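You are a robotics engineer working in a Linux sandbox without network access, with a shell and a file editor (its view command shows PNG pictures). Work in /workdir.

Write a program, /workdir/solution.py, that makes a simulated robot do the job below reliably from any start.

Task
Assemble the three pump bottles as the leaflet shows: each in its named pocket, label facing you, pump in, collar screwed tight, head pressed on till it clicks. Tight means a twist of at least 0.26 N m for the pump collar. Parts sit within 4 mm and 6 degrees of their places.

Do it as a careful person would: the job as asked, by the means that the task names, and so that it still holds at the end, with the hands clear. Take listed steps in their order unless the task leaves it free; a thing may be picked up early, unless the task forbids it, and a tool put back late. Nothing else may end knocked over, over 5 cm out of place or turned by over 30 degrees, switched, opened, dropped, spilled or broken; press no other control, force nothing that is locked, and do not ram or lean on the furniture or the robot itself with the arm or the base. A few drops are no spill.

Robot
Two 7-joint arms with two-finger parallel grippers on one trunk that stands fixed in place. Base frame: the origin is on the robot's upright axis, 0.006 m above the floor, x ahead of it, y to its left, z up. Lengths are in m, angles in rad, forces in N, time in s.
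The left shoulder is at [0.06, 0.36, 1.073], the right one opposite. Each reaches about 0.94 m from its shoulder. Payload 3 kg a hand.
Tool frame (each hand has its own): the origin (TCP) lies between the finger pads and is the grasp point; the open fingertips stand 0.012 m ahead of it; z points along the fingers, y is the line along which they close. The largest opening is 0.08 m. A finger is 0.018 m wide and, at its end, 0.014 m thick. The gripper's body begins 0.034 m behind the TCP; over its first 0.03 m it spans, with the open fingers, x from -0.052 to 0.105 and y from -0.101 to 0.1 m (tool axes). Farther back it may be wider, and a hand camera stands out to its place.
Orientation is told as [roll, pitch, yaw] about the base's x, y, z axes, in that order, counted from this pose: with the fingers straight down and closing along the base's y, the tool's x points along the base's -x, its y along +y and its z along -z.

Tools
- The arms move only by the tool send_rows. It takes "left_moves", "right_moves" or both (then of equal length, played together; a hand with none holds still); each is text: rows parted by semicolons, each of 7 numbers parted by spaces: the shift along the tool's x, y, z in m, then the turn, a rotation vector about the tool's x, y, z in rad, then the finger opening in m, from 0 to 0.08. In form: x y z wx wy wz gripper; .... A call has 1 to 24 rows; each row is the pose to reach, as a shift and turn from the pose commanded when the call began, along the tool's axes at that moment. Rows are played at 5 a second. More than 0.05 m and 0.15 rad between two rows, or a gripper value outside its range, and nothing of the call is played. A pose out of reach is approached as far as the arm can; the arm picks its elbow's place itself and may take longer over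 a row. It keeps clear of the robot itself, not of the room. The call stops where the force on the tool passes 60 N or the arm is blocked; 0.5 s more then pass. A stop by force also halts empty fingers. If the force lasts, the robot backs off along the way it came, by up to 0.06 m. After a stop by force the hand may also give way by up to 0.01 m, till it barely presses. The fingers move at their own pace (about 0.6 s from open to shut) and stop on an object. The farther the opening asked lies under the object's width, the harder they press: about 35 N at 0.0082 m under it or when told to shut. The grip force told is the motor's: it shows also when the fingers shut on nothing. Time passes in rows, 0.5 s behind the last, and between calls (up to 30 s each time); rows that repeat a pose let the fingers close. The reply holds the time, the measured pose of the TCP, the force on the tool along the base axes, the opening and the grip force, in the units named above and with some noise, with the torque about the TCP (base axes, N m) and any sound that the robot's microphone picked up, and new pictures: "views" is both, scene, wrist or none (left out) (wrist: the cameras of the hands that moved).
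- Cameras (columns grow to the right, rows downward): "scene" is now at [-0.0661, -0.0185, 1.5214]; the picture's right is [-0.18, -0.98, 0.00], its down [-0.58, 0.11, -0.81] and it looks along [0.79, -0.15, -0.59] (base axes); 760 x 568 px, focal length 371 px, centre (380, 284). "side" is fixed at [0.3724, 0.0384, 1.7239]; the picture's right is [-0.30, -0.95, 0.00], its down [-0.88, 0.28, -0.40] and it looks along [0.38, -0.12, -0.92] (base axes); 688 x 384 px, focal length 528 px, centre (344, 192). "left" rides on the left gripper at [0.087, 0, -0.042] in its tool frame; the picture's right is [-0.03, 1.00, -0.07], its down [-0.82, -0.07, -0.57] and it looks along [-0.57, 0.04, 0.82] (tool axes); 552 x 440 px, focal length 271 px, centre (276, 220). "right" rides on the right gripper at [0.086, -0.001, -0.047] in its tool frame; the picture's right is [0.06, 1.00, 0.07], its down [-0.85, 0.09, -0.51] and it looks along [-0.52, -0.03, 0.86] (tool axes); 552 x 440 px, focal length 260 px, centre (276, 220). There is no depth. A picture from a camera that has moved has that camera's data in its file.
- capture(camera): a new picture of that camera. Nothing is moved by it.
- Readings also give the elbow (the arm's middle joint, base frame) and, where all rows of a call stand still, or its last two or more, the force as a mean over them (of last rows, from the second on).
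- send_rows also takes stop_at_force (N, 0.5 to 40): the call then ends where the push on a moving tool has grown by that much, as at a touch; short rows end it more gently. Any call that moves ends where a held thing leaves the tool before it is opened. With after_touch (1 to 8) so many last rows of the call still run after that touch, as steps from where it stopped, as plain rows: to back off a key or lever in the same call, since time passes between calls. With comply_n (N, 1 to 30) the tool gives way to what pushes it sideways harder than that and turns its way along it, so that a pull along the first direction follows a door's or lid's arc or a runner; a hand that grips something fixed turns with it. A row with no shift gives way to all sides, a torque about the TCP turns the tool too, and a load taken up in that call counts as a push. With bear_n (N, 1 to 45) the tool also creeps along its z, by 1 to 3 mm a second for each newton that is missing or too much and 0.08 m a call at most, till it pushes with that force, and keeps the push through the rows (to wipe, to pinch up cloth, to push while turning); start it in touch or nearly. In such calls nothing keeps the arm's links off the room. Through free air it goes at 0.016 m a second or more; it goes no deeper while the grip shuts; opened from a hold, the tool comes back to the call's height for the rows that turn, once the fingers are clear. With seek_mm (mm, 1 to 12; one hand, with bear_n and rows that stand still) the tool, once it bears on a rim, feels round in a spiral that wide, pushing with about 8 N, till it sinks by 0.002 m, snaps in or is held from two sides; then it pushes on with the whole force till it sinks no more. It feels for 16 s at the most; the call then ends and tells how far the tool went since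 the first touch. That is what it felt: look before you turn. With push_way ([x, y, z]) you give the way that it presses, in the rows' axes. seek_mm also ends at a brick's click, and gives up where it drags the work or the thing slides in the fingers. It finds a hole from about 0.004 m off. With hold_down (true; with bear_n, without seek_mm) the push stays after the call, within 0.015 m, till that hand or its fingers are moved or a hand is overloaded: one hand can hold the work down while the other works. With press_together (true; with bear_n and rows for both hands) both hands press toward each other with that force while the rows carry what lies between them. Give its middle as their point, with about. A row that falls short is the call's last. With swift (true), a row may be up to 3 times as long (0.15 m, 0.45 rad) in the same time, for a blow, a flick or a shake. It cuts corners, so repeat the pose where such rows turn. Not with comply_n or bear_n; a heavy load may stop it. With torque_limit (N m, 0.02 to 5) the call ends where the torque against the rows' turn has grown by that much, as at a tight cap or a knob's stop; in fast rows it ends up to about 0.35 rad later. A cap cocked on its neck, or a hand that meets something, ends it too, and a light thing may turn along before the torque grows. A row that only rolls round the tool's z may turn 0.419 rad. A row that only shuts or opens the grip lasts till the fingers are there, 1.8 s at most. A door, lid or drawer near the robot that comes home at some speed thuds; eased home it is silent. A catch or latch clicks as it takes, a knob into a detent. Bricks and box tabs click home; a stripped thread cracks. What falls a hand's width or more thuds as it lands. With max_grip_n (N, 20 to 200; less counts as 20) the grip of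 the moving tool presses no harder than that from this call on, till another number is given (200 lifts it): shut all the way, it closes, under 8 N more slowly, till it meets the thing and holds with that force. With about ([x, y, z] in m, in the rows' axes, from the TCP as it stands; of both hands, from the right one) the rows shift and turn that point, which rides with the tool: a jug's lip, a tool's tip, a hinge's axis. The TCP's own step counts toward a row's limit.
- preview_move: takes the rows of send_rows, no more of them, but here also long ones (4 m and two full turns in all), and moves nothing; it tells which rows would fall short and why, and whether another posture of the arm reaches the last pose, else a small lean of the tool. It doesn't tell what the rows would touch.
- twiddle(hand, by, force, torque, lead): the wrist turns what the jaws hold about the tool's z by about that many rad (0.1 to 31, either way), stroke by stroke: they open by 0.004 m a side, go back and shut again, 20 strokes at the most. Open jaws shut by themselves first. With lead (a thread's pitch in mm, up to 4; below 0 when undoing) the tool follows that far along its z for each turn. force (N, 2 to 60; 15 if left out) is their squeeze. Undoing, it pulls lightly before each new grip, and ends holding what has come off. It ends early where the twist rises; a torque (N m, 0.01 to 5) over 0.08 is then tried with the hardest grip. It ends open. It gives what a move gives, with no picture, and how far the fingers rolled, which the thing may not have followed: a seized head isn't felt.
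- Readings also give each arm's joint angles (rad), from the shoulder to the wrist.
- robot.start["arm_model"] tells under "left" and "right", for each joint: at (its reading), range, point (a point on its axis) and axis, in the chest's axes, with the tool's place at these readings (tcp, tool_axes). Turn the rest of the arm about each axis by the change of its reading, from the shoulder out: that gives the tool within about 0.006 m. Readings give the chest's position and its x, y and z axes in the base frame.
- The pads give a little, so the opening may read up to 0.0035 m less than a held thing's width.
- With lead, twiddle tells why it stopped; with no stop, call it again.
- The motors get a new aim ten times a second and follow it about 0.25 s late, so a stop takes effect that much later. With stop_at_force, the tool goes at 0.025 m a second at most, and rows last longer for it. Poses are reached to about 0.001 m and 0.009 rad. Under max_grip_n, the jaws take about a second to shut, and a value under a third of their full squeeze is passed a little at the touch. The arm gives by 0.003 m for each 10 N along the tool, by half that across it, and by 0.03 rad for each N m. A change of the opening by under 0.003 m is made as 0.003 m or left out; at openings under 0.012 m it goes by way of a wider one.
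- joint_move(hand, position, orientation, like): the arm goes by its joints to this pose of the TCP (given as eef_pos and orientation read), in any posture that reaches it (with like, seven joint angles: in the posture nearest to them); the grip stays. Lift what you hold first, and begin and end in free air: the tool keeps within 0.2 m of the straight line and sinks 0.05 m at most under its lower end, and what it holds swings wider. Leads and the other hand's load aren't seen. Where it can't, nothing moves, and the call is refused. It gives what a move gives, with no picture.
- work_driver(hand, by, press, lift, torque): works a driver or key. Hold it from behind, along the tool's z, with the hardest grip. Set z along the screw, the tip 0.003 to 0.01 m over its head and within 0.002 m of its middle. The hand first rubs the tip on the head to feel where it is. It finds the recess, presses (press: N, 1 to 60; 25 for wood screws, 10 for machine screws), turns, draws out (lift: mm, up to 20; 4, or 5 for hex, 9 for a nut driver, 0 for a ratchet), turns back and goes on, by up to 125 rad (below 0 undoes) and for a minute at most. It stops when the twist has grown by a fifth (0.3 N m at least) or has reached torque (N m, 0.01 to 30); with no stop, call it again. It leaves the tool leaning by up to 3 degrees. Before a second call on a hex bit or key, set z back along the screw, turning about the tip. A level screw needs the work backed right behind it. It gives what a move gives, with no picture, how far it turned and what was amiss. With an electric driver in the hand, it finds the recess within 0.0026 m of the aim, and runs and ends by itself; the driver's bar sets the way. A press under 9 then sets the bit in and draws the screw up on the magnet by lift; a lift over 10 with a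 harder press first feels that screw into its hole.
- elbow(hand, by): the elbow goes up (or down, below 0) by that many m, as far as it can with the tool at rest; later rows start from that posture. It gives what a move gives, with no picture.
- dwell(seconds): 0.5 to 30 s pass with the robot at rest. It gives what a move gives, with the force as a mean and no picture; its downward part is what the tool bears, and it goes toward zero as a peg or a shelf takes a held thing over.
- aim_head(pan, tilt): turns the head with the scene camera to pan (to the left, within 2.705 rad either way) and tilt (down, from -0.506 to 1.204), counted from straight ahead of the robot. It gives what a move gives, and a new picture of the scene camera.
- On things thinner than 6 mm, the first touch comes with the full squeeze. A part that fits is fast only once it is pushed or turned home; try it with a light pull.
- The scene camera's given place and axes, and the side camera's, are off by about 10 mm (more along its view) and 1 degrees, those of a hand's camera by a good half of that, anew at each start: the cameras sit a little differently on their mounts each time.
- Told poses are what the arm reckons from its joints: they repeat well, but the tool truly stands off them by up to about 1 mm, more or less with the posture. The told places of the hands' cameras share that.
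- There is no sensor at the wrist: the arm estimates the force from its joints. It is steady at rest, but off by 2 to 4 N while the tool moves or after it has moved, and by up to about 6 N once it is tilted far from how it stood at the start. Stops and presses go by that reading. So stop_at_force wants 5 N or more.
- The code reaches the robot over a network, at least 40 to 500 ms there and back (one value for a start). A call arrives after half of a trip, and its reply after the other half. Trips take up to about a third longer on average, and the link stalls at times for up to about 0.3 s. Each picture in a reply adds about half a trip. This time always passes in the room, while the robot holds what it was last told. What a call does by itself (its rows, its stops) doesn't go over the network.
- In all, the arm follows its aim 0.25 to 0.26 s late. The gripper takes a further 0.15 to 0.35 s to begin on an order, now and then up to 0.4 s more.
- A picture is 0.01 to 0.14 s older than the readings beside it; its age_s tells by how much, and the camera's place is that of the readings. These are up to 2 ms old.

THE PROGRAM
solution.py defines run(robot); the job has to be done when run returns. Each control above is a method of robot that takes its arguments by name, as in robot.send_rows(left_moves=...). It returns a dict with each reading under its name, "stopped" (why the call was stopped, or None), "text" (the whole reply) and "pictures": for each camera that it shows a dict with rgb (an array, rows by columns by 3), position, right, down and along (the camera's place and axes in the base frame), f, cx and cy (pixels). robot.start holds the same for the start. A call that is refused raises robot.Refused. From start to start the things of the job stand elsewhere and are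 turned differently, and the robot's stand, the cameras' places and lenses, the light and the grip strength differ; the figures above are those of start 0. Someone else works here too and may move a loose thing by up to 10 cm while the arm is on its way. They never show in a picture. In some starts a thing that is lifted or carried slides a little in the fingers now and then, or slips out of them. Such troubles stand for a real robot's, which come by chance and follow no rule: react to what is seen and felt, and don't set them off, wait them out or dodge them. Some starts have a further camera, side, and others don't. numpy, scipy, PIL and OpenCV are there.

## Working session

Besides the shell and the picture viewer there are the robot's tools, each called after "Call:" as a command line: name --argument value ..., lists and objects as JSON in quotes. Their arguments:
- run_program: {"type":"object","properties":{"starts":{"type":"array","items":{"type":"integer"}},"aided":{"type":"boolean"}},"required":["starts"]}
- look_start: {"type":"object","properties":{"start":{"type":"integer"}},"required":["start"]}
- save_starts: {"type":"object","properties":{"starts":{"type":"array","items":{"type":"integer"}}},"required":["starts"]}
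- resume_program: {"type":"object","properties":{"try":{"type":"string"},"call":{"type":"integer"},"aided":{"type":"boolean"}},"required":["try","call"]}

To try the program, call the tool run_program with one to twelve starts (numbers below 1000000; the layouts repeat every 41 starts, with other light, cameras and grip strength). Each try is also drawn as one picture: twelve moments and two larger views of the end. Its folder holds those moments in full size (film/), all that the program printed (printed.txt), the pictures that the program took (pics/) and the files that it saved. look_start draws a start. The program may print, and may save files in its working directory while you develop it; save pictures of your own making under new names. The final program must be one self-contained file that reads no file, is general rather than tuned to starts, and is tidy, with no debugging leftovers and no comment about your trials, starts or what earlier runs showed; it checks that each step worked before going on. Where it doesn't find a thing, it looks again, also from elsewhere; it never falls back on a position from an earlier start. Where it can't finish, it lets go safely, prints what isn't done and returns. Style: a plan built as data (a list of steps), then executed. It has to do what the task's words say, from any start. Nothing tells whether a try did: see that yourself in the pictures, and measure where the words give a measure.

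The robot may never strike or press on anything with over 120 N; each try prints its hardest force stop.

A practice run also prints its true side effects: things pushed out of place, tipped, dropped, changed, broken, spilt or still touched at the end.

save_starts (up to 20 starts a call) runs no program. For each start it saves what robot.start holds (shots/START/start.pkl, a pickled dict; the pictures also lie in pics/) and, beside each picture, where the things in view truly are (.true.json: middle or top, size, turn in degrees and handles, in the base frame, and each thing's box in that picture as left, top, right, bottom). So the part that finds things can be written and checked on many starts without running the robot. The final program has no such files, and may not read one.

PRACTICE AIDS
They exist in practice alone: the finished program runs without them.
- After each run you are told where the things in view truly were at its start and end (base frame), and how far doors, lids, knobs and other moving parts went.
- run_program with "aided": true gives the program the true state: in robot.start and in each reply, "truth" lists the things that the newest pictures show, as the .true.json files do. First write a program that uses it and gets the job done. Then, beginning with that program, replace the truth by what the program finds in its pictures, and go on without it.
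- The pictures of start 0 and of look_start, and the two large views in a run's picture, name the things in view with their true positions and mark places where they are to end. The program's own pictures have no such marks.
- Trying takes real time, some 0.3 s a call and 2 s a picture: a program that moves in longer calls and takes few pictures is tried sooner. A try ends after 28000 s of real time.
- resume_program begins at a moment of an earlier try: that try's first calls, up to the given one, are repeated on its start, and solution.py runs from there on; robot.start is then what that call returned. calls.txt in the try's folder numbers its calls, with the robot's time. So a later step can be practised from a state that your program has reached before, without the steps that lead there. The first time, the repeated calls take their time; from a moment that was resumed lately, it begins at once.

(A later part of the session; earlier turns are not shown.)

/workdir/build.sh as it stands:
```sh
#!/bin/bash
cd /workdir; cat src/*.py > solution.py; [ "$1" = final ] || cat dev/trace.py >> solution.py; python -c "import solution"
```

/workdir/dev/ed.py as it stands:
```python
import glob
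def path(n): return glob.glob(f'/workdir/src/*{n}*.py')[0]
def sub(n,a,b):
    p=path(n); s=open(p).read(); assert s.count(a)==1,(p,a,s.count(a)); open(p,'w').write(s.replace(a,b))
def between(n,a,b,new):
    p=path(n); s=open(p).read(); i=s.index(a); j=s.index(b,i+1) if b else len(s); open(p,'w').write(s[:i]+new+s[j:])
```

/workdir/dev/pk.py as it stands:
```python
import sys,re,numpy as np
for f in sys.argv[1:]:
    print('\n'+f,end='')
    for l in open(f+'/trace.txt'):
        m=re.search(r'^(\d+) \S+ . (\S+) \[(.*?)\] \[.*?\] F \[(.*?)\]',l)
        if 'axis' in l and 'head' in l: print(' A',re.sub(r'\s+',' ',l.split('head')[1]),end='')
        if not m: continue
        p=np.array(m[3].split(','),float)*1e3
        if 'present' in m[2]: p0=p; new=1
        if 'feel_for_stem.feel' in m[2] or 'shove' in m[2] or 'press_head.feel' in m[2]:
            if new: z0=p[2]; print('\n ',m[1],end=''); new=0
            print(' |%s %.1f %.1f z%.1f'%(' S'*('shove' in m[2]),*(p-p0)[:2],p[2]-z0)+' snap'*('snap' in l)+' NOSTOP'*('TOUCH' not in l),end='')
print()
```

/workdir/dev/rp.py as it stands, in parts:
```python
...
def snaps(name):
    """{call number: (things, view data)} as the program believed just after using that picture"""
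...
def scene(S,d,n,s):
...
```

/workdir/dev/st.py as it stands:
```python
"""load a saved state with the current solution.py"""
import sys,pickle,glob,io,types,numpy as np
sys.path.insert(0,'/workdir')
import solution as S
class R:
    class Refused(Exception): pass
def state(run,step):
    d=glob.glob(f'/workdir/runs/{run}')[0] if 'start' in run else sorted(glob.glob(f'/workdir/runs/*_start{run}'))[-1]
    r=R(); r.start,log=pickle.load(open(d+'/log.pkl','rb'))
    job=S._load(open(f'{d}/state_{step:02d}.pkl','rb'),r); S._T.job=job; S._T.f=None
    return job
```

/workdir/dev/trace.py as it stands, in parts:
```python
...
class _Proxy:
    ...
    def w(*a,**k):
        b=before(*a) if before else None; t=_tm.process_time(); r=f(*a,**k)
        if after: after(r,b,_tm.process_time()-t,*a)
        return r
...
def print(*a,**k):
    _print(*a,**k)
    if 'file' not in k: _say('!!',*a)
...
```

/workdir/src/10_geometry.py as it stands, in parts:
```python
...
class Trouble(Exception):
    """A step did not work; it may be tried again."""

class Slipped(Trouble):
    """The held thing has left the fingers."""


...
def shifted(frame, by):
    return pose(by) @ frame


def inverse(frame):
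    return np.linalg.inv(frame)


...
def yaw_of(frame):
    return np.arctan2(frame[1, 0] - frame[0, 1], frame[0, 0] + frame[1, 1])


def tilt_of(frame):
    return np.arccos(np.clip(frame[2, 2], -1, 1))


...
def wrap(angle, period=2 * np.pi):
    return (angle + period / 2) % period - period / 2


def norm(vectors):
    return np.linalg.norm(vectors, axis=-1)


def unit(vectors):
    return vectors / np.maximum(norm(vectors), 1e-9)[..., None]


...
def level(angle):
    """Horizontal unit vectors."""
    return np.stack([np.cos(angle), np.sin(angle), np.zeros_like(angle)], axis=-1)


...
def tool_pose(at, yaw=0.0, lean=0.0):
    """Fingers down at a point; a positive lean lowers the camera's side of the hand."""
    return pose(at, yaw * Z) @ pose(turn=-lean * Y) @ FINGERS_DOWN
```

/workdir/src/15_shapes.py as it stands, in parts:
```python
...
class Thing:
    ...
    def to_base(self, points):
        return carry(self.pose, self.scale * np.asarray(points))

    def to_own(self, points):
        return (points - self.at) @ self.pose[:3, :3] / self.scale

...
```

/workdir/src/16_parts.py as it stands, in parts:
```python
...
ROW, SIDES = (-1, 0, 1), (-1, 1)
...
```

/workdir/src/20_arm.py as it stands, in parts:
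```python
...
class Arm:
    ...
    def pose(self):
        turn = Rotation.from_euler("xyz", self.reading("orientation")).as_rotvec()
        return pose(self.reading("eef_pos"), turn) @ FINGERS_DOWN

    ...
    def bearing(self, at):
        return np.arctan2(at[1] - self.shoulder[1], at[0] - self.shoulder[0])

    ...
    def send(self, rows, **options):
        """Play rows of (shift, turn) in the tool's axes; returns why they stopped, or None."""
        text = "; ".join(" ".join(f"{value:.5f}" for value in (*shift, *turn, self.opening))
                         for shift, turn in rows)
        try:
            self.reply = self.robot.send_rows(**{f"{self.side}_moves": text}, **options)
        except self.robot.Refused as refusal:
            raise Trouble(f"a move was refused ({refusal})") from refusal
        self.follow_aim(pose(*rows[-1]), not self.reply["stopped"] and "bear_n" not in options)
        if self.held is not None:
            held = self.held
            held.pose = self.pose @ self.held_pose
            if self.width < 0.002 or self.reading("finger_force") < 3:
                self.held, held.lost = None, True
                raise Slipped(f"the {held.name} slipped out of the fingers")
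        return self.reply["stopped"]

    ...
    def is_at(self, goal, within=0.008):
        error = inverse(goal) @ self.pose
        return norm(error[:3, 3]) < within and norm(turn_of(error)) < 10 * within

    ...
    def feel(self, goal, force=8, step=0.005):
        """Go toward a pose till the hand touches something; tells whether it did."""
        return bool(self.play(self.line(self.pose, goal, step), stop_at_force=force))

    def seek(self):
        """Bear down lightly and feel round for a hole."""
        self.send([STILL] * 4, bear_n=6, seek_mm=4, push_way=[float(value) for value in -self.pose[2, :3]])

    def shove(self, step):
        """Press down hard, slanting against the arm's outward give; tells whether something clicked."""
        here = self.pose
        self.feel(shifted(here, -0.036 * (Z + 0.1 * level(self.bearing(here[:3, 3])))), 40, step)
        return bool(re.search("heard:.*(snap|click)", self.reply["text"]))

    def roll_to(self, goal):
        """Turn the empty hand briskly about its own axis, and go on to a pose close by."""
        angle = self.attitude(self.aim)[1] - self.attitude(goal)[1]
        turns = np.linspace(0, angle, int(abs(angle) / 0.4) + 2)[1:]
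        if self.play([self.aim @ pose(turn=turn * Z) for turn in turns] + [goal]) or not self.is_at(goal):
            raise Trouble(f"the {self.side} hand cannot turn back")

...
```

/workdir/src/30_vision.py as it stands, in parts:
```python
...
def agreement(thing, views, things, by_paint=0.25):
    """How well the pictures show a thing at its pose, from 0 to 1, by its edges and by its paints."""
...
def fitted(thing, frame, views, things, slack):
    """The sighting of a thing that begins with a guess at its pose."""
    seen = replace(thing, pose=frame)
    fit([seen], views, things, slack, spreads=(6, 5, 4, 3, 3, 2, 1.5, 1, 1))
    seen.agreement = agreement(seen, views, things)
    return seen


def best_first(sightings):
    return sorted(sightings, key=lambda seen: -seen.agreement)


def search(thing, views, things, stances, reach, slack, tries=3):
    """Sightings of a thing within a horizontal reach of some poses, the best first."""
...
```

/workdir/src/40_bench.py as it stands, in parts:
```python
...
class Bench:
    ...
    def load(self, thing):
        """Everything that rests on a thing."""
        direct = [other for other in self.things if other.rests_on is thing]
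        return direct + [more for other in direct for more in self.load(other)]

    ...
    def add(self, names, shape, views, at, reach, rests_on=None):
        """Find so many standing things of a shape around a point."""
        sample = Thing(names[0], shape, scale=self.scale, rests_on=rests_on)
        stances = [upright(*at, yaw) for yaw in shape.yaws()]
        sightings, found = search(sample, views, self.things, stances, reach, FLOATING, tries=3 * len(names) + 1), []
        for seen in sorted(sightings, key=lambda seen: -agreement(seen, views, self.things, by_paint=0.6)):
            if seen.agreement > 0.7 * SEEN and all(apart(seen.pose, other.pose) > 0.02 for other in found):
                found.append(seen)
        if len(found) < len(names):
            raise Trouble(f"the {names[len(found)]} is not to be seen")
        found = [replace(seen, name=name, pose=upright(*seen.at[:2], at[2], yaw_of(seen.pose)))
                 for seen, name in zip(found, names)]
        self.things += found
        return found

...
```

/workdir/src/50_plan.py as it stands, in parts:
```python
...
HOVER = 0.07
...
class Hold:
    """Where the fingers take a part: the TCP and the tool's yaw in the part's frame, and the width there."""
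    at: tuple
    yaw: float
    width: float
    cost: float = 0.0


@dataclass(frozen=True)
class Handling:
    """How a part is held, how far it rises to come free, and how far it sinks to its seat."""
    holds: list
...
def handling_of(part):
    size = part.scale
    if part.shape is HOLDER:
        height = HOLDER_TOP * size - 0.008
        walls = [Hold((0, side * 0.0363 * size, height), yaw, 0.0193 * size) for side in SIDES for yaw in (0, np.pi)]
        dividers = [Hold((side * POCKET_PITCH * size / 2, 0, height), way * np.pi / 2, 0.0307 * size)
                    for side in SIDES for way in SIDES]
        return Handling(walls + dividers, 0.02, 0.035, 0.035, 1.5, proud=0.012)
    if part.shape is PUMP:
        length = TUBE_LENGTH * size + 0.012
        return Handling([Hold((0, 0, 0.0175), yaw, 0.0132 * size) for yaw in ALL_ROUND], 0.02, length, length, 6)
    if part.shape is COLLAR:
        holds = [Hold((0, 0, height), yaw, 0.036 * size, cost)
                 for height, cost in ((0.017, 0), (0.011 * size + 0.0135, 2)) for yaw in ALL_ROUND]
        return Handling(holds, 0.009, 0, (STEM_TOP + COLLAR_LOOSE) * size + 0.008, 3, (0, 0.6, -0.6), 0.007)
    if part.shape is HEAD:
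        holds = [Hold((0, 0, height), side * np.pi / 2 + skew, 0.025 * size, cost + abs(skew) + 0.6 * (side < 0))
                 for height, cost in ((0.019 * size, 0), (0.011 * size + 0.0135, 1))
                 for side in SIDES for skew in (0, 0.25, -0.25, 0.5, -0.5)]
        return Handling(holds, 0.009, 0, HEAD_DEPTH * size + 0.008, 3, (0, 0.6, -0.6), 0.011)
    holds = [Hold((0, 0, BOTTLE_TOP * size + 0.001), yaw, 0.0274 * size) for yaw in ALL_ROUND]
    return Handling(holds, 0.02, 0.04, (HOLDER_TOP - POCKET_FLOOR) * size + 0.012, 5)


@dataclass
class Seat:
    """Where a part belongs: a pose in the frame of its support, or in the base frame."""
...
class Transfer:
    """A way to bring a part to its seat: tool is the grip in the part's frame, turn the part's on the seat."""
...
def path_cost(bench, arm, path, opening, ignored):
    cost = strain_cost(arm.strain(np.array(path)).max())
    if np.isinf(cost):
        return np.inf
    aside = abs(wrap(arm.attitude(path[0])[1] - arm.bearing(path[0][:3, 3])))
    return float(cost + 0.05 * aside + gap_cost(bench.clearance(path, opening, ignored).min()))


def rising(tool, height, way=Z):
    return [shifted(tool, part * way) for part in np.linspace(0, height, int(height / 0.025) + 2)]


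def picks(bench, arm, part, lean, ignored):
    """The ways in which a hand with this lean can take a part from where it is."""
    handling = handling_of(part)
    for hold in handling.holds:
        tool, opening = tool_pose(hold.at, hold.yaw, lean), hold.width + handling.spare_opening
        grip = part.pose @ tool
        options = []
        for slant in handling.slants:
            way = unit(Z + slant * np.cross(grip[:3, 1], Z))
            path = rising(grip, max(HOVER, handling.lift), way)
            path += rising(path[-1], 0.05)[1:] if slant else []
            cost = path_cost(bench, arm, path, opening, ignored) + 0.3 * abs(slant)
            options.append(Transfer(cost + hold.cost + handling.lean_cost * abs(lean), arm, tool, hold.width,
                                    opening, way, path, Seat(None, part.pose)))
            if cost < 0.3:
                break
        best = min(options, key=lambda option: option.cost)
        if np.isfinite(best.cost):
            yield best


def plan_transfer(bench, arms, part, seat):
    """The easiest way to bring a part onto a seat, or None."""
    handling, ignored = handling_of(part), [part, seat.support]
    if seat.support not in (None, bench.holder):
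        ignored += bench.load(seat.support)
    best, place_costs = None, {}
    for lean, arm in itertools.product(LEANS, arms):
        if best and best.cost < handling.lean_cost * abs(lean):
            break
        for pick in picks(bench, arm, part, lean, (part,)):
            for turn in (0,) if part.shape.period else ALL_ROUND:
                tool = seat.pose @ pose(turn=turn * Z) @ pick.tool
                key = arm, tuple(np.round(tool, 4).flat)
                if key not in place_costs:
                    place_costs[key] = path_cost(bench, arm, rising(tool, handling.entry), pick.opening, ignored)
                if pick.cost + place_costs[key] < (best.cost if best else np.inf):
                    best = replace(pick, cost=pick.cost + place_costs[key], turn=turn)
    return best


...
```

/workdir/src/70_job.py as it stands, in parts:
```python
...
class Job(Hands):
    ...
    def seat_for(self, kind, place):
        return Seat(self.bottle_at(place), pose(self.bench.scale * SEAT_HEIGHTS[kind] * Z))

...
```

```bash
cd /workdir; grep -H "passed its limit" runs/02*/trace.txt | cut -c1-200; python - <<'EOF'
import pickle
s,log=pickle.load(open('runs/024_start201/log.pkl','rb'))
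L=[r for n,r in log if not isinstance(r,str)]
for i in [*range(222,229),*range(303,309)]:
    r=L[i-1]; print(i,r['clock'],r['right_joint angles'],r['right_elbow'],r['right_moment'])
print(L[226]['text'])
print(s['arm_model']['right']['range'])
EOF
```

```text
runs/023_start200/trace.txt:262 470.8 l screw_collar.tighten [0.6501, 0.1806, 0.8679] [0.005, 0.014, -2.7] F [0.9, -1.1, 3.9] M 0.04 w 0.0333 44 stops so far: 1, the hardest at 60 N stopped in row 1 (
runs/023_start200/trace.txt:270 485.8 l screw_collar.tighten.bear [0.6502, 0.1821, 0.8707] [0.0, -0.025, -0.4] F [-0.9, 0.7, 3.8] M -0.19 w 0.0339 44 stops so far: 2, the hardest at 60 N stopped in ro
runs/023_start201/trace.txt:338 599.5 r screw_collar.tighten [0.5932, 0.0465, 0.8887] [0.0, -0.007, 1.468] F [-3.2, -0.1, 4.8] M 0.0 w 0.036 64 stops so far: 1, the hardest at 60 N stopped in row 1 (r
runs/023_start205/trace.txt:373 754.9 r screw_collar.tighten [0.5771, 0.0439, 0.8525] [0.0, -0.011, 0.18] F [-4.1, 0.4, 2.7] M 0.12 w 0.033 35 stops so far: 1, the hardest at 60 N stopped in row 1 (ri
runs/023_start206/trace.txt:207 371.8 r screw_collar.tighten [0.6463, 0.1242, 0.8572] [0.0, 0.0, 1.569] F [0.5, -1.7, 4.1] M -0.1 w 0.0332 51 stops so far: 1, the hardest at 60 N stopped in row 1 (rig
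runs/023_start206/trace.txt:279 481.6 r screw_collar.tighten [0.6498, 0.0523, 0.8577] [0.0, 0.003, 1.541] F [2.1, -1.1, 1.2] M -0.06 w 0.0328 51 stops so far: 2, the hardest at 64 N stopped in row 1 (
runs/023_start206/trace.txt:290 497.6 r screw_collar.tighten [0.6577, 0.0545, 0.8568] [-0.017, 0.0, 2.601] F [0.0, -0.1, 3.4] M 0.02 w 0.0335 51 stops so far: 3, the hardest at 64 N stopped in row 1 (
runs/023_start206/trace.txt:299 509.7 r screw_collar.tighten.bear [0.659, 0.0575, 0.857] [-0.005, -0.004, 2.738] F [0.8, -1.0, 1.3] M 0.1 w 0.0336 51 stops so far: 4, the hardest at 64 N stopped in ro
runs/023_start206/trace.txt:366 612.2 r screw_collar.tighten [0.6582, -0.0157, 0.8567] [-0.012, -0.005, 1.478] F [0.6, -0.4, 1.9] M -0.17 w 0.0336 51 stops so far: 5, the hardest at 64 N stopped in ro
runs/023_start206/trace.txt:405 668.7 r put.press_on.bear [0.6762, 0.1465, 0.8955] [-0.007, -0.11, -0.101] F [0.9, -1.2, 5.0] M 0.08 w 0.0224 51 heard: snap stops so far: 6, the hardest at 66 N stoppe
runs/024_start201/trace.txt:227 451.3 r screw_collar.tighten [0.5722, 0.2182, 0.8893] [0.0, -0.012, 1.468] F [-0.6, -0.9, 3.3] M 0.02 w 0.0364 63 stopped in row 1 (right hand): the force on the tool p
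runs/024_start201/trace.txt:307 590.5 r screw_collar.tighten [0.5822, 0.132, 0.8891] [-0.002, -0.005, 1.469] F [-2.9, -0.7, 4.4] M 0.12 w 0.0364 64 stopped in row 1 (right hand): the force on the tool
222 446.8 [0.607, 0.977, 0.394, 1.091, -0.354, 1.133, -0.972] [0.2917, -0.16, 1.1863] [-0.27, 0.45, 0.06]
223 447.7 [0.614, 0.972, 0.379, 1.096, -0.339, 1.126, -0.878] [0.291, -0.1601, 1.188] [-0.34, 0.46, -0.04]
224 448.5 [0.6, 0.977, 0.405, 1.096, -0.365, 1.129, -0.775] [0.293, -0.1611, 1.1871] [-0.19, 0.6, 0.05]
225 449.3 [0.609, 0.972, 0.389, 1.1, -0.351, 1.122, -0.677] [0.2921, -0.16, 1.1881] [-0.16, 0.58, 0.04]
226 450.1 [0.618, 0.967, 0.372, 1.105, -0.335, 1.115, -0.581] [0.2902, -0.1599, 1.1891] [-0.21, 0.46, 0.1]
227 451.3 [0.627, 0.965, 0.358, 1.101, -0.318, 1.117, -0.49] [0.2889, -0.158, 1.1892] [0.07, 0.44, 0.02]
228 452.6 [0.627, 0.967, 0.358, 1.1, -0.318, 1.115, -0.492] [0.2889, -0.158, 1.1892] [0.01, 0.11, 0.08]
303 587.0 [0.454, 0.764, 0.386, 1.471, -0.316, 0.963, -0.932] [0.2929, -0.2119, 1.2479] [-0.23, 0.73, 0.05]
304 587.8 [0.469, 0.761, 0.367, 1.473, -0.302, 0.96, -0.84] [0.291, -0.2101, 1.2491] [-0.24, 0.37, 0.15]
305 588.6 [0.483, 0.756, 0.347, 1.475, -0.286, 0.956, -0.744] [0.2891, -0.208, 1.25] [-0.15, 0.68, 0.09]
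306 589.4 [0.497, 0.752, 0.328, 1.478, -0.272, 0.951, -0.651] [0.287, -0.2058, 1.251] [-0.07, 0.58, 0.12]
307 590.5 [0.508, 0.747, 0.316, 1.48, -0.258, 0.949, -0.574] [0.2849, -0.2051, 1.2519] [-0.04, 0.13, 0.12]
308 591.7 [0.508, 0.75, 0.314, 1.477, -0.258, 0.949, -0.576] [0.2858, -0.2051, 1.2509] [-0.29, 0.02, 0.19]
clock: 451.3
left_eef_pos: [0.4196, 0.4195, 1.1004]
left_orientation: [-0.002, 0.0, 0.0]
left_ft_force: [1.0, -0.9, 0.8]
left_moment: [0.12, 0.26, 0.27]
left_width: 0.0799
left_finger_force: 0.2
left_joint angles: [0.88, -0.948, -0.834, 2.519, -0.653, 1.414, 0.428]
left_elbow: [-0.0359, 0.572, 1.302]
right_eef_pos: [0.5722, 0.2182, 0.8893]
right_orientation: [0.0, -0.012, 1.468]
right_ft_force: [-0.6, -0.9, 3.3]
right_moment: [0.07, 0.44, 0.02]
right_width: 0.0364
right_finger_force: 63.3
right_joint angles: [0.627, 0.965, 0.358, 1.101, -0.318, 1.117, -0.49]
right_elbow: [0.2889, -0.158, 1.1892]
right joints allow a turn about the tool's z of: [2.793, -3.316]
chest position: [-0.0, -0.0002, 1.073]
chest axes: [[1.0, 0.0, 0.0001], [0.0, 1.0, 0.0001], [-0.0001, -0.0001, 1.0]]
head pan, tilt: [0.077, 0.747]
stops so far: 1, the hardest at 75 N
stopped in row 1 (right hand): the force on the tool passed its limit at 75 N (the readings are from after the stop); the commanded pose is now the measured one
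[[-2.86234, 2.86234], [-1.72788, 1.72788], [-2.86234, 2.86234], [0.10472, 3.03687], [-2.86234, 2.86234], [-0.57596, 3.12414], [-3.64774, 2.07694]]
```

```bash
cd /workdir/dev; ls ../runs/*/snaps.pkl; cat > b1.py <<'EOF'
from lib import *
import rp,os
S=load(); from scipy import linalg
for f in sorted(glob.glob('/workdir/runs/02[2-9]*/snaps.pkl')):
    d=os.path.dirname(f); sn=pickle.load(open(f,'rb'))
    for n,s in sn.items():
        if not s['held'] or 'bottle' not in s['held']: continue
        B,v=rp.scene(S,d,n,s); part=v.arm.held; tool=v.arm.pose
        tr=[t for t in s['truth'] if part.name.split()[0] in t['name']]
        if not tr: continue
        e=lambda p:'%5.1f'%np.degrees(S.wrap(S.yaw_of(p.pose)-np.radians(tr[0]['yaw']),np.pi/2))
        axes = linalg.block_diag(np.column_stack([tool[:3, :2], S.Z]), tool[:3, :3]); axes[:3] += np.cross(axes[3:].T, part.at - tool[:3, 3]).T
        r=[S.fitted(part,part.pose@S.pose(turn=t*S.Z),[v],B.things,axes@np.diag((0,.0005,.003,0,0,.05))) for t in (0,.1,-.1)]
        print(d[-12:],n,e(part),'%.2f'%S.agreement(part,[v],B.things),'|',*['%s %.2f'%(e(x),x.agreement) for x in r])
EOF
python b1.py
```

```text
../runs/020_start100/snaps.pkl
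../runs/020_start101/snaps.pkl
../runs/023_start200/snaps.pkl
../runs/023_start201/snaps.pkl
../runs/023_start202/snaps.pkl
../runs/023_start203/snaps.pkl
../runs/023_start205/snaps.pkl
../runs/023_start206/snaps.pkl
../runs/024_start201/snaps.pkl
../runs/024_start205/snaps.pkl
../runs/024_start206/snaps.pkl
../runs/024_start207/snaps.pkl
../runs/024_start208/snaps.pkl
../runs/024_start209/snaps.pkl
023_start200 70   0.0 0.69 |  -0.1 0.68   3.2 0.67  -4.2 0.63
023_start200 87  -1.3 0.64 |  -1.5 0.64  -0.2 0.65  -2.7 0.66
023_start200 105   3.0 0.64 |   5.3 0.63   5.8 0.64  -2.7 0.62
023_start201 63  -0.2 0.66 |  -0.3 0.65  -0.1 0.65  -0.4 0.64
023_start201 79  -0.5 0.77 |   1.6 0.79   2.3 0.79  -1.2 0.75
023_start201 96  -0.6 0.77 |  -0.6 0.77  -0.6 0.78  -0.7 0.77
023_start201 98   0.5 0.72 |  -0.0 0.78   0.1 0.78  -0.1 0.78
023_start202 55  -2.4 0.64 |  -2.0 0.64  -1.0 0.64  -2.7 0.64
023_start202 57  -1.0 0.66 |  -0.8 0.66  -0.4 0.66  -1.2 0.65
023_start202 74  -8.0 0.69 |  -8.4 0.70  -6.8 0.69 -11.8 0.66
023_start202 76  -8.0 0.65 |  -9.3 0.68  -6.8 0.69  -8.9 0.70
023_start202 93   0.1 0.74 |  -0.5 0.74   2.6 0.74  -2.7 0.74
023_start203 66   0.4 0.69 |   0.2 0.74   0.5 0.73  -4.9 0.68
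023_start203 83  -0.6 0.65 |  -0.1 0.74  -0.0 0.74  -0.2 0.73
023_start203 85  -0.4 0.68 |   0.1 0.73   0.2 0.73   0.0 0.73
023_start203 100   1.2 0.74 |   1.4 0.74   1.5 0.74  -7.1 0.70
023_start205 62   0.6 0.73 |   0.6 0.72  10.7 0.69   0.1 0.73
023_start205 81   1.1 0.69 |   0.4 0.69   1.1 0.69  -0.4 0.70
023_start205 98  -0.7 0.71 |  -0.7 0.73  -0.4 0.73  -1.0 0.73
023_start206 67   0.7 0.74 |   0.1 0.73   0.7 0.75  -0.4 0.74
023_start206 84   0.9 0.76 |   0.6 0.76  11.1 0.72   0.5 0.76
023_start206 100   1.6 0.79 |   1.1 0.79   1.4 0.79   0.8 0.79
024_start201 64   4.7 0.66 |   1.0 0.68   3.9 0.67   0.7 0.68
024_start201 95  -1.4 0.71 |  -1.4 0.71   0.4 0.73  -1.8 0.71
024_start201 113  -5.9 0.62 |  -3.8 0.66  -0.9 0.71  -4.8 0.64
024_start201 120  -1.7 0.68 |  -1.1 0.68  -0.7 0.68  -1.5 0.68
024_start201 122  -1.5 0.69 |  -0.3 0.68   0.2 0.70  -0.8 0.69
024_start205 59  -0.5 0.71 |   0.8 0.72   6.2 0.70   0.6 0.72
024_start205 77   0.4 0.65 |   0.3 0.65   1.0 0.65  -0.8 0.65
024_start205 94  -0.1 0.71 |   0.1 0.70   0.5 0.70  -0.4 0.71
024_start206 61  -0.6 0.75 |   3.6 0.75   6.7 0.76   0.2 0.75
024_start206 79  -0.1 0.76 |   0.4 0.75   0.7 0.75  -0.1 0.75
024_start206 96   0.5 0.78 |   0.5 0.78   1.1 0.78   0.1 0.78
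024_start208 59   1.3 0.72 |   0.1 0.73   0.7 0.73  -0.2 0.72
024_start208 84  -0.0 0.71 |  -0.2 0.71   1.5 0.70  -2.3 0.71
024_start208 100   0.0 0.69 |  -1.4 0.68  -0.3 0.69  -2.4 0.67
024_start209 54   0.9 0.82 |   0.1 0.82   1.0 0.81  -0.6 0.82
024_start209 72  -0.8 0.70 |  -0.6 0.70   0.3 0.71  -1.1 0.69
024_start209 88   0.1 0.78 |   0.8 0.78   2.1 0.79  -0.5 0.78
```

```bash
cd /workdir; python - <<'EOF'
import re,glob
for f in sorted(glob.glob('runs/02[2-4]*/trace.txt')):
    L=open(f).read().split('\n'); o=[]
    for i,l in enumerate(L):
        if 'approach.picture' in l and 'bottle True' in L[i+1]:
            m=re.search(r'moved \[.*?\] (\S+) err .*? yaw (\S+)',L[i+1]); w=lambda a:(a+45)%90-45
            if m: o.append('| pre %.1f spot %.0f'%(w(float(m[2])-float(m[1])),w(float(m[2]))))
        if 'inhand' in l and 'bottle' in l:
            m=re.search(r'yaw (\S+)',l); o.append('h%s'%(m and m[1]))
        if 'put.seek' in l and o and 'pump' not in ''.join(L[i-12:i]) and 'collar' not in ''.join(L[i-12:i]): o.append('SEEK')
    print(f[5:17],*o)
EOF
```

```text
022_start10/ | pre -0.3 spot 0 h1
022_start104 | pre -0.3 spot 0 h-0
022_start105 | pre -0.7 spot 0 h-90
022_start106 | pre -0.3 spot -1 h-4 h-5 SEEK
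022_start107
022_start108 | pre -1.2 spot 0 h2
023_start200 | pre -0.3 spot 0 h0 | pre -0.1 spot 0 h-1 | pre 0.1 spot 2 h3
023_start201 | pre 0.4 spot 1 h-0 | pre 0.7 spot 2 h-0 | pre 0.6 spot 1 h-1 h1
023_start202 | pre 0.0 spot 0 h-2 h-1 | pre -0.3 spot -1 h-8 h-8 | pre -0.9 spot 0 h0
023_start203 | pre 0.3 spot -1 h0 | pre -0.6 spot 0 h-1 h-0 | pre 0.4 spot -1 h1
023_start205 | pre -1.4 spot -2 h1 | pre 0.2 spot 1 h1 | pre 0.3 spot 0 h-1
023_start206 | pre 0.7 spot 1 h1 | pre 0.0 spot 2 h1 | pre 0.0 spot 1 h2
024_start201 | pre 0.4 spot 1 h5 SEEK | pre -0.1 spot -2 h-1 SEEK | pre 0.3 spot -3 h-6 SEEK h-2 h-1 SEEK
024_start205 | pre -0.5 spot -1 h-1 | pre -0.7 spot 0 h0 | pre -0.5 spot -1 h-0
024_start206 | pre 0.5 spot 0 h-1 | pre -0.5 spot 0 h-0 | pre 0.1 spot 1 h1
024_start207
024_start208 | pre -0.1 spot 1 h1 | pre 2.2 spot 0 h-0 | pre 0.4 spot 0 h0
024_start209 | pre -0.1 spot 2 h1 | pre -0.9 spot -1 h-1 | pre 0.0 spot 0 h0
```

```bash
cd /workdir/dev; python - <<'EOF'
from lib import *
import os
S=load(); R=[]
for f in sorted(glob.glob('/workdir/runs/02[2-9]*/snaps.pkl')):
    sn=pickle.load(open(f,'rb')); ns=list(sn)
    for a,b in zip(ns,ns[1:]):
        s=sn[b]
        if not s['held'] or 'bottle' not in s['held'] or sn[a]['held']: continue
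        y=[]
        for q in (sn[a],s):
            tr=[t for t in q['truth'] if s['held'].split()[0] in t['name']]
            if tr: y.append((np.degrees(S.yaw_of(q['tool']@S.FINGERS_DOWN))-tr[0]['yaw'])%90)
        if len(y)==2: R.append(y)
print(*['%.1f>%.1f'%tuple(y) for y in sorted(R)],sep='  ')
EOF
```

```text
0.2>0.8  0.3>88.5  0.4>90.0  0.5>84.2  0.6>0.5  14.6>14.9  14.9>16.1  15.0>13.2  15.3>17.2  15.5>14.9  15.5>13.8  29.3>29.9  30.0>30.5  44.3>45.5  44.6>45.3  47.0>45.0  59.5>63.8  59.6>59.5  59.8>59.9  59.9>65.0  59.9>60.4  73.6>73.7  73.8>74.5  74.4>73.5  74.5>76.6  74.9>74.6  75.0>74.4  89.2>89.8  89.4>0.5  89.4>1.0  89.7>1.1  89.7>0.2  89.8>0.0
```

```bash
cd /workdir; python dev/pk.py runs/024_start201 runs/024_start206 runs/024_start208 | cut -c1-900
```

```text
runs/024_start201
  397 | -0.9 5.3 z0.0 | 0.4 -1.1 z-1.6 | S -0.4 -0.9 z-9.7 snap NOSTOP
runs/024_start206
  347 | 0.8 5.3 z0.0 | 1.1 0.4 z-0.5 | -0.6 -0.1 z-0.3 | 2.0 -0.1 z-0.4 | 0.6 -0.8 z-0.5 | 1.0 1.3 z-0.5 | -1.6 -1.4 z-0.1 | -0.1 1.4 z-0.4 | -2.2 0.6 z0.1 | 1.6 -1.7 z-0.4 | 1.7 1.1 z-0.3 | 3.0 -0.3 z0.0 | -2.3 -1.1 z-0.1 | -2.0 1.2 z-0.1 | 3.2 -0.9 z-0.2 | 3.1 1.4 z0.0 | -2.9 0.9 z-0.1 | 4.3 -1.3 z0.1 | -3.4 -0.4 z0.0 | -3.4 2.2 z0.1 | 3.9 -1.3 z0.0 | 4.2 1.5 z0.0
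  395 | 0.8 4.6 z0.0 | 1.0 1.1 z-0.7 | -0.7 0.2 z-0.4 | 1.1 0.7 z-0.5 | -0.2 -1.5 z-0.6 | 0.4 2.3 z-0.2 | -1.2 -1.2 z-0.2 | -0.6 1.9 z-0.5 | -1.9 0.4 z-0.3 | 1.2 -0.9 z-0.3 | 0.6 1.4 z-0.7 | 3.1 0.1 z-0.2 | -2.3 -0.7 z-0.3 | -1.8 1.7 z-0.1 | 2.7 -1.4 z-0.1 | 2.8 1.6 z0.0 | -3.5 0.1 z-0.1 | 3.7 -0.2 z-0.3 | -3.5 -0.3 z0.0 | -3.2 2.4 z-0.1 | 3.9 -1.3 z-0.1 | 3.8 1.5 z0.0
  443 | 1.1 5.5 z0.0 | 0.0 0.3 z-0.3 | -1.3 0.0 z-0.4 | 1.3 -0.2 z-0.4 | -0.5 -0.8 z-0.3 | -0.2 1.0 z-0.3 | -1.7 -1.2 z-0.3 | -0.9 1.0 z-0.4 | -2.5 1.3 z0.1 | 1.3 -1.1 z-0.4 | 1.1 1.0 z-0.1 | 2.8 -0.1 z0.0 | -2.8 -0.9 z0.1 | -2.4 1.8 z0.1 | 2.1 -1.0 z-0.2 | 2.9 0.7 z0.0 | -4.0 0.3 z0.0 | 3.2 -1.0 z-0.1 | -4.5 -0.6 z-0.2 | -3.4 1.8 z0.0 | 3.7 -1.7 z-0.1 | 3.2 0.8 z0.2
  493 | 0.4 3.4 z0.0 | 0.2 0.2 z-0.6 | -1.6 -1.2 z-0.5 | 1.4 -1.1 z-0.7 | -0.2 -1.6 z-0.6 | -0.3 0.8 z-0.5 | -1.1 -2.3 z-0.4 | -1.4 -0.1 z-0.6 | -2.5 -0.5 z-0.2 | 0.6 -2.7 z-0.4 | 1.5 0.1 z-0.5 | 1.8 -1.1 z-0.4 | -2.5 -2.3 z-0.1 | -3.5 0.4 z-0.2 | 1.8 -3.4 z0.0 | 3.0 0.2 z-0.1 | -4.5 -0.4 z-0.2 | 3.3 -1.3 z-0.2 | -4.0 -1.8 z-0.2 | -3.7 1.0 z-0.1 | 3.6 -2.3 z0.0 | 3.1 0.3 z-0.1
runs/024_start208
  438 | -0.8 4.3 z0.0 | 0.2 -0.2 z-2.5 | S 0.7 0.0 z-8.5 snap A  0.66 [ 0. -0.2 0.9] 1.4 err [-0.2 -0.6 0.6] yaw 1 tilt 0/1  | -0.4 -0.2 z6.5 NOSTOP | S 0.1 -0.4 z6.4 A  0.67 [0. 0. 0.5] -0.1 err [ 0.4 -0.2 0.3] yaw -1 tilt 0/0 
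  461 | 0.6 -4.2 z0.0 | 0.3 0.3 z-4.0 | S 0.4 0.0 z-8.6 snap A  0.51 [ 0. -0.1 0.9] -0.6 err [-0.3 -0.3 0.6] yaw 1 tilt 0/2  | 1.9 1.4 z6.3 NOSTOP | S 3.3 1.2 z5.8 A  0.66 [0. 0.1 0.9] -1.5 err [-0.2 -0.6 0.6] yaw -0 tilt 0/0 
  486 | -1.8 3.7 z0.0 | 0.3 0.8 z-1.6 | S 0.8 0.9 z-8.8 snap A  0.64 [ 0.1 -0. 0.2] -1.3 err [ 0.9 -0.4 -0. ] yaw 0 tilt 0/1  | 1.6 1.1 z6.3 | S 1.8 1.4 z6.3 A  0.70 [-0. -0.1 0.2] -2.3 err [ 1. -0.1 -0.1] yaw -1 tilt 0/0 
```

```bash
cd /workdir; ./build.sh; cd dev; cat > mv.py <<'EOF'
from st import *
import time,collections
rng=np.random.default_rng(int(sys.argv[2])); kind=sys.argv[1]
def cases(kind,n=6):
  for d in sorted(glob.glob('/workdir/runs/02[1-4]*')):
    for step in {'head':(14,18),'collar':(8,12)}[kind]:
        try: J=state(d.split('/')[-1],step)
        except Exception as e: continue
        B=J.bench; parts=[t for t in B.things if t.kind==kind and t.rests_on is B.tray]
        if not parts: continue
        for k in range(n):
            p=parts[k%len(parts)]; old=p.pose
            others=np.vstack([t.to_base(t.shape.points) for t in B.things if t is not p]); others=others[others[:,2]<B.table+.03]
            while 1:
                p.pose=S.shifted(old,rng.uniform(.05,.1)*S.level(rng.uniform(0,6.3)))@S.pose(turn=rng.uniform(-.5,.5)*S.Z*(kind=='head'))
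                P=p.to_base(p.shape.points)
                if (abs(B.tray.to_own(P)[:,:2])<(.127,.107)).all() and S.norm((others[:,None]-P[::3])[...,:2]).min()>.008: break
            yield d[-12:],J,p,J.seat_for(kind,S.ROW[3-len(parts)])
            p.pose=old
if __name__=='__main__':
  C=collections.Counter()
  for n,J,p,seat in cases(kind):
    B=J.bench; t=S.plan_transfer(B,J.arms,p,seat)
    r='direct' if t else 'relay' if any(1 for l in S.LEANS for a in J.arms for _ in S.picks(B,a,p,l,(p,))) else 'nopick'
    C[r]+=1
    if r!='direct': print(n,r,B.tray.to_own(p.at)[:2].round(3),round(np.degrees(S.yaw_of(S.inverse(B.tray.pose)@p.pose))) if kind=='head' else '',flush=True)
  print(C)
EOF
export OMP_NUM_THREADS=1 OPENBLAS_NUM_THREADS=1; (timeout 550 python mv.py head 1 > /tmp/a0 2>&1 & timeout 550 python mv.py collar 1 > /tmp/a1 2>&1; wait); cat /tmp/a0 /tmp/a1 | sed 's/^0.._start//' | paste -sd'|' | fold -w 3000
```

```text
100 nopick [ 0.026 -0.005] 67|201 nopick [-0.041 -0.043] 100|201 nopick [-0.016 -0.031] 104|202 nopick [-0.058  0.005] 116|202 relay [ 0.019 -0.029] 114|202 relay [-0.023  0.01 ] 178|202 nopick [ 0.008 -0.087] 134|202 relay [0.015 0.019] -167|203 nopick [0.005 0.006] -72|203 relay [-0.068 -0.023] -109|203 nopick [0.067 0.002] 78|205 nopick [ 0.04  -0.001] -79|205 nopick [0.08  0.025] 53|206 nopick [ 0.061 -0.003] 100|206 nopick [0.064 0.053] 34|201 nopick [-0.058 -0.014] 87|201 nopick [0.029 0.002] -98|201 nopick [-0.068  0.017] 119|205 nopick [0.002 0.002] -67|205 nopick [0.033 0.028] -74|206 relay [ 0.037 -0.031] 103|206 nopick [ 0.019 -0.019] 70|208 nopick [0.034 0.013] -103|208 nopick [ 0.021 -0.052] -84|Counter({'direct': 48, 'nopick': 19, 'relay': 5})|/021_start10 nopick [0.015 0.064] |/021_start10 nopick [0.042 0.049] |/021_start10 nopick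 [-0.001  0.043] |/021_start10 nopick [-0.013  0.06 ] |/021_start10 nopick [0.016 0.063] |/021_start10 nopick [-0.005  0.046] |100 nopick [0.024 0.043] |100 nopick [0.044 0.063] |100 nopick [-0.024  0.025] |101 nopick [0.033 0.062] |101 nopick [0.034 0.053] |101 nopick [-0.029  0.083] |101 nopick [0.043 0.07 ] |101 nopick [-0.014  0.082] |101 nopick [0.007 0.034] |101 nopick [0.022 0.024] |101 nopick [-0.04   0.068] |101 nopick [0.002 0.053] |101 nopick [-0.006  0.05 ] |200 nopick [-0.029  0.082] |200 nopick [0.031 0.072] |200 nopick [0.055 0.044] |200 nopick [0.02  0.049] |201 nopick [-0.03   0.058] |201 nopick [0.037 0.069] |201 nopick [0.054 0.042] |201 nopick [-0.02   0.072] |201 nopick [-0.008  0.057] |201 nopick [0.023 0.031] |201 nopick [0.047 0.06 ] |202 nopick [-0.052  0.039] |202 nopick [0.072 0.036] |202 nopick [-0.002  0.076] |202 nopick [-0.027  0.068] |202 nopick [0.029 0.06 ] |202 nopick [-0.054  0.054] |202 nopick [-0.063  0.041] |202 nopick [-0.047  0.06 ] |202 nopick [0.065 0.078] |203 nopick [0.01  0.041] |203 nopick [-0.034  0.065] |203 nopick [0.075 0.078] |203 nopick [-0.028  0.046] |203 nopick [-0.021  0.044] |203 nopick [-0.067  0.039] 
```

```bash
cd /workdir/dev; cat > b2.py <<'EOF'
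from lib import *
import rp,os
S=load(); from scipy import linalg
kind=sys.argv[1]
for f in sorted(glob.glob('/workdir/runs/02[2-9]*/snaps.pkl')):
    d=os.path.dirname(f); sn=pickle.load(open(f,'rb'))
    for n,s in sn.items():
        if not s['held'] or kind not in s['held']: continue
        B,v=rp.scene(S,d,n,s); part=v.arm.held; tool=v.arm.pose
        tr=[t for t in s['truth'] if {'pump':'dip'}.get(kind,kind) in t['name'] and S.norm(t['centre']-part.at)<.06]
        if not tr: continue
        e=lambda p:'%5.1f'%np.degrees(S.wrap(S.yaw_of(p.pose)-np.radians(tr[0]['yaw'])) if kind=='head' else S.tilt_of(p.pose))
        axes = linalg.block_diag(np.column_stack([tool[:3, :2], S.Z]), tool[:3, :3]); axes[:3] += np.cross(axes[3:].T, part.at - tool[:3, 3]).T
        if kind=='head': r=[S.fitted(part,part.pose@S.pose(turn=t*S.Z),[v],B.things,axes@np.diag((0,.0005,.003,0,0,.05))) for t in (0,.1,-.1)]
        else: r=[S.fitted(part,tool@S.pose(turn=t*S.Y)@S.inverse(tool)@part.pose,[v],B.things,axes@np.diag((0,.0005,.003,0,.05,0))) for t in (0,.07,-.07,.14,-.14)]
        print(d[-12:].replace('_start','/'),n,'%4.0f'%np.degrees(S.yaw_of(S.inverse(part.pose)@tool@S.FINGERS_DOWN)) if kind=='head' else tr[0]['tilt'],e(part),'%.2f'%S.agreement(part,[v],B.things),'|',*['%s %.2f'%(e(x),x.agreement) for x in (r if kind=='head' else [r[0],S.best_first(r)[0]])])
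EOF
python b2.py head; python b2.py pump | paste - - 
```

```text
023/201 386   91  -0.6 0.41 |  -0.3 0.42  -0.2 0.42  -6.1 0.27
023/202 485  -92   2.1 0.32 |   2.7 0.31   7.7 0.28  -3.5 0.28
023/202 487  -88  -2.1 0.41 |  -1.6 0.40   4.4 0.43  -7.9 0.43
023/202 489  -87  -3.6 0.33 |  -4.0 0.28   3.1 0.30  -9.0 0.28
023/202 505   89   0.7 0.48 |   0.4 0.47   5.3 0.27  -5.7 0.32
023/202 523  -87  -3.5 0.11 |  -3.8 0.11   0.0 0.05  -4.1 0.10
023/203 394   90  -0.1 0.50 |   0.1 0.38   4.3 0.24  -4.4 0.28
023/203 415  103  -0.5 0.55 |  -0.1 0.52   7.2 0.27  -2.3 0.49
023/203 436   60   1.1 0.52 |  -0.6 0.57  -0.6 0.56  -0.7 0.57
023/205 524   90   0.5 0.49 |   0.3 0.46   0.4 0.47  -6.3 0.25
023/205 526   90   1.0 0.51 |   0.8 0.51   0.9 0.51  -6.2 0.26
023/205 543   90   0.2 0.48 |  -0.2 0.44  -0.2 0.45  -6.8 0.22
023/206 398   90  -0.3 0.47 |  -0.7 0.50   3.7 0.20  -0.7 0.47
023/206 418   90  -0.3 0.54 |   0.0 0.49   3.4 0.35  -0.9 0.52
023/206 438   90   0.6 0.62 |   0.6 0.62   0.6 0.61  -0.2 0.61
024/201 394   90  -0.2 0.52 |   0.4 0.51   0.7 0.50  -6.0 0.25
024/201 412   90   0.3 0.43 |   0.6 0.44   5.6 0.21  -4.5 0.29
024/201 414   90   0.9 0.48 |   1.5 0.45   5.8 0.22  -4.0 0.20
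024/201 416   90   0.6 0.42 |   1.2 0.43   8.3 0.13  -3.6 0.39
024/201 421   90   0.4 0.44 |   1.0 0.42   6.6 0.19  -3.8 0.36
024/201 423   90   0.1 0.47 |   0.8 0.44   6.4 0.13  -5.3 0.15
024/201 425   90   0.7 0.39 |   1.5 0.42   7.1 0.17  -4.0 0.25
024/206 343   90   0.2 0.53 |   0.1 0.53   3.5 0.36  -0.0 0.52
024/206 392   90   0.1 0.55 |   0.1 0.56   0.7 0.54  -0.0 0.57
024/206 440   90  -0.0 0.57 |  -0.1 0.56   0.5 0.54  -0.3 0.55
024/206 488   90  -0.4 0.56 |  -0.5 0.56   0.4 0.52  -0.6 0.56
024/208 434  104  -0.3 0.45 |  -0.4 0.46   0.6 0.43  -3.5 0.42
024/208 459  -90   1.1 0.41 |   1.5 0.38   1.2 0.37   0.7 0.43
024/208 483  119   0.8 0.56 |   0.5 0.53   0.7 0.57   0.3 0.53
023/200 124 0   0.2 0.60 |   1.9 0.56   0.2 0.61	023/200 138 0   0.1 0.60 |   1.3 0.57   0.6 0.58
023/200 153 0   0.5 0.63 |   1.2 0.58   0.2 0.60	023/200 155 0   0.1 0.64 |   1.9 0.57   0.1 0.61
023/201 115 0   0.2 0.62 |   2.3 0.60   1.0 0.68	023/201 117 1   0.3 0.54 |   2.4 0.56   1.4 0.70
023/201 132 0   0.4 0.64 |   0.8 0.62   2.6 0.64	023/201 134 0   0.1 0.58 |   0.5 0.58   2.2 0.61
023/201 149 1   2.4 0.59 |   3.0 0.57   4.2 0.62	023/202 110 0   0.2 0.61 |   1.1 0.64   2.3 0.66
023/202 112 0   0.3 0.65 |   2.8 0.57   2.6 0.66	023/202 127 0   0.2 0.67 |   0.7 0.67   2.8 0.67
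023/202 142 0   0.2 0.69 |   1.4 0.70   1.4 0.70	023/203 119 0   0.1 0.67 |   1.6 0.61   0.3 0.67
023/203 121 0   0.2 0.67 |   1.3 0.63   0.2 0.66	023/203 123 0   0.2 0.68 |   1.5 0.63   0.3 0.67
023/203 139 0   0.2 0.67 |   0.7 0.68   0.7 0.68	023/203 141 0   0.1 0.65 |   0.7 0.67   0.7 0.67
023/203 155 0   0.4 0.64 |   0.5 0.68   0.5 0.68	023/203 157 0   0.2 0.69 |   1.1 0.63   0.5 0.67
023/205 115 0   0.4 0.52 |   1.7 0.53   1.1 0.64	023/205 117 0   0.3 0.60 |   1.4 0.56   1.4 0.64
023/205 119 0   0.3 0.63 |   2.2 0.53   1.3 0.65	023/205 121 0   0.3 0.63 |   1.8 0.55   1.9 0.64
023/205 124 1   0.3 0.65 |   2.1 0.57   1.6 0.65	023/205 126 0   0.1 0.63 |   2.7 0.55   0.4 0.62
023/205 128 0   0.2 0.65 |   2.6 0.54   0.2 0.64	023/205 141 0   0.4 0.64 |   1.0 0.61   1.3 0.63
023/205 155 0   0.2 0.64 |   0.2 0.62   2.3 0.66	023/205 157 0   0.2 0.61 |   0.5 0.63   2.6 0.67
023/206 118 0   0.3 0.63 |   2.7 0.55   0.3 0.63	023/206 134 0   0.3 0.61 |   1.0 0.58   0.2 0.59
023/206 136 0   0.2 0.64 |   1.4 0.60   0.6 0.62	023/206 138 0   0.1 0.62 |   0.9 0.61   0.0 0.63
023/206 151 0   0.5 0.61 |   1.5 0.60   0.5 0.64	024/201 140 0   0.3 0.65 |   1.4 0.60   1.4 0.69
024/201 155 0   0.2 0.63 |   0.9 0.60   2.4 0.65	024/201 169 0   0.3 0.59 |   0.9 0.56   3.1 0.63
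024/205 112 1   0.5 0.60 |   0.6 0.57   1.8 0.60	024/205 126 0   0.2 0.64 |   0.8 0.64   0.8 0.64
024/205 139 1   0.5 0.58 |   0.7 0.58   2.0 0.60	024/206 114 0   0.2 0.61 |   2.3 0.55   0.2 0.61
024/206 130 0   0.3 0.62 |   1.7 0.57   0.5 0.60	024/206 145 0   0.2 0.60 |   0.7 0.57   0.3 0.61
024/208 116 0   0.5 0.59 |   0.8 0.57   1.3 0.61	024/208 130 0   0.1 0.60 |   0.3 0.62   1.6 0.63
024/208 145 0   0.2 0.61 |   0.9 0.62   2.3 0.62	024/209 105 0   0.3 0.68 |   0.5 0.68   1.6 0.72
024/209 120 0   0.2 0.66 |   1.6 0.61   0.2 0.65	024/209 135 0   0.3 0.65 |   1.7 0.60   0.7 0.65
```

```bash
cd /workdir/dev; python - <<'EOF'
from ed import *
sub('10','''class Slipped(Trouble):
    """The held thing has left the fingers."""
''','''class OutOfReach(Trouble):
    """No hand can take a part from where it is."""
''')
sub('20','raise Slipped(','raise Trouble(')
sub('20','''    def seek(self):''','''    def reach(self, goal, name):
        """Bring the open fingers around a thing, by touch."""
        if all(self.feel(goal) and not self.is_at(goal, 0.002) for _ in range(2)):
            raise Trouble(f"the fingers met something on their way to the {name}")

    def seek(self):''')
between('20','    def shove(self','    def roll_to','''    def shove(self, step):
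        """Press down hard, slanting against the arm's outward give."""
        here = self.pose
        self.feel(shifted(here, -0.047 * (Z + 0.1 * level(self.bearing(here[:3, 3])))), 40, step)

''')
sub('10','import re\n','')
# holds
sub('50','''    """Where the fingers take a part: the TCP and the tool's yaw in the part's frame, and the width there."""
    at: tuple
    yaw: float
    width: float
    cost: float = 0.0
''','''    """Where the fingers take a part: the TCP and the tool's yaw in the part's frame, and the width there.

    A makeshift hold only serves to set the part down somewhere else.
    """
    at: tuple
    yaw: float
    width: float
    cost: float = 0.0
    makeshift: bool = False
''')
sub('50','''                 for side in SIDES for skew in (0, 0.25, -0.25, 0.5, -0.5)]
''','''                 for side in SIDES for skew in (0, 0.25, -0.25, 0.5, -0.5)]
        holds += [Hold((0, -out * size, 0.019 * size), yaw + side * np.pi / 2, width * size, 1, True)
                  for out, width, yaws in ((0, 0.025, (0.62, -0.62)), (0.029, 0.008, (0,)),
                                           (0.013, 0.05, np.pi / 2 + np.linspace(-0.3, 0.3, 5)))
                  for side in SIDES for yaw in yaws]
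''')
between('50','def picks(','def plan_transfer','''def picks(bench, arm, part, lean, ignored, makeshift=False):
    """The ways in which a hand with this lean can take a part from where it is."""
    handling = handling_of(part)
    for hold in handling.holds:
        tool, opening = tool_pose(hold.at, hold.yaw, lean), hold.width + handling.spare_opening
        grip = part.pose @ tool
        if hold.makeshift > makeshift or np.isinf(path_cost(bench, arm, [grip], opening, ignored)):
            continue
        options = []
        for slant in handling.slants:
            way = unit(Z - slant * bench.tray.pose[:3, 1])
            path = rising(grip, max(HOVER, handling.lift), way)
            path += rising(path[-1], 0.05)[1:] if slant else []
            cost = path_cost(bench, arm, path, opening, ignored) + 0.3 * slant
            options.append(Transfer(cost + hold.cost + handling.lean_cost * abs(lean), arm, tool, hold.width,
                                    opening, way, path, Seat(None, part.pose)))
            if cost < 0.3 + slant:
                break
        best = min(options, key=lambda option: option.cost)
        if np.isfinite(best.cost):
            yield best


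''')
sub('50','3, (0, 0.6, -0.6), 0.007)','3, (0, 0.6, 1.2), 0.007)')
sub('50','3, (0, 0.6, -0.6), 0.011)','3, (0, 0.6, 1.2), 0.011)')
sub('50','picks(bench, arm, part, lean, (part,)):','picks(bench, arm, part, lean, (part,), seat.support is None):')
EOF
```

```text
(no output)
```

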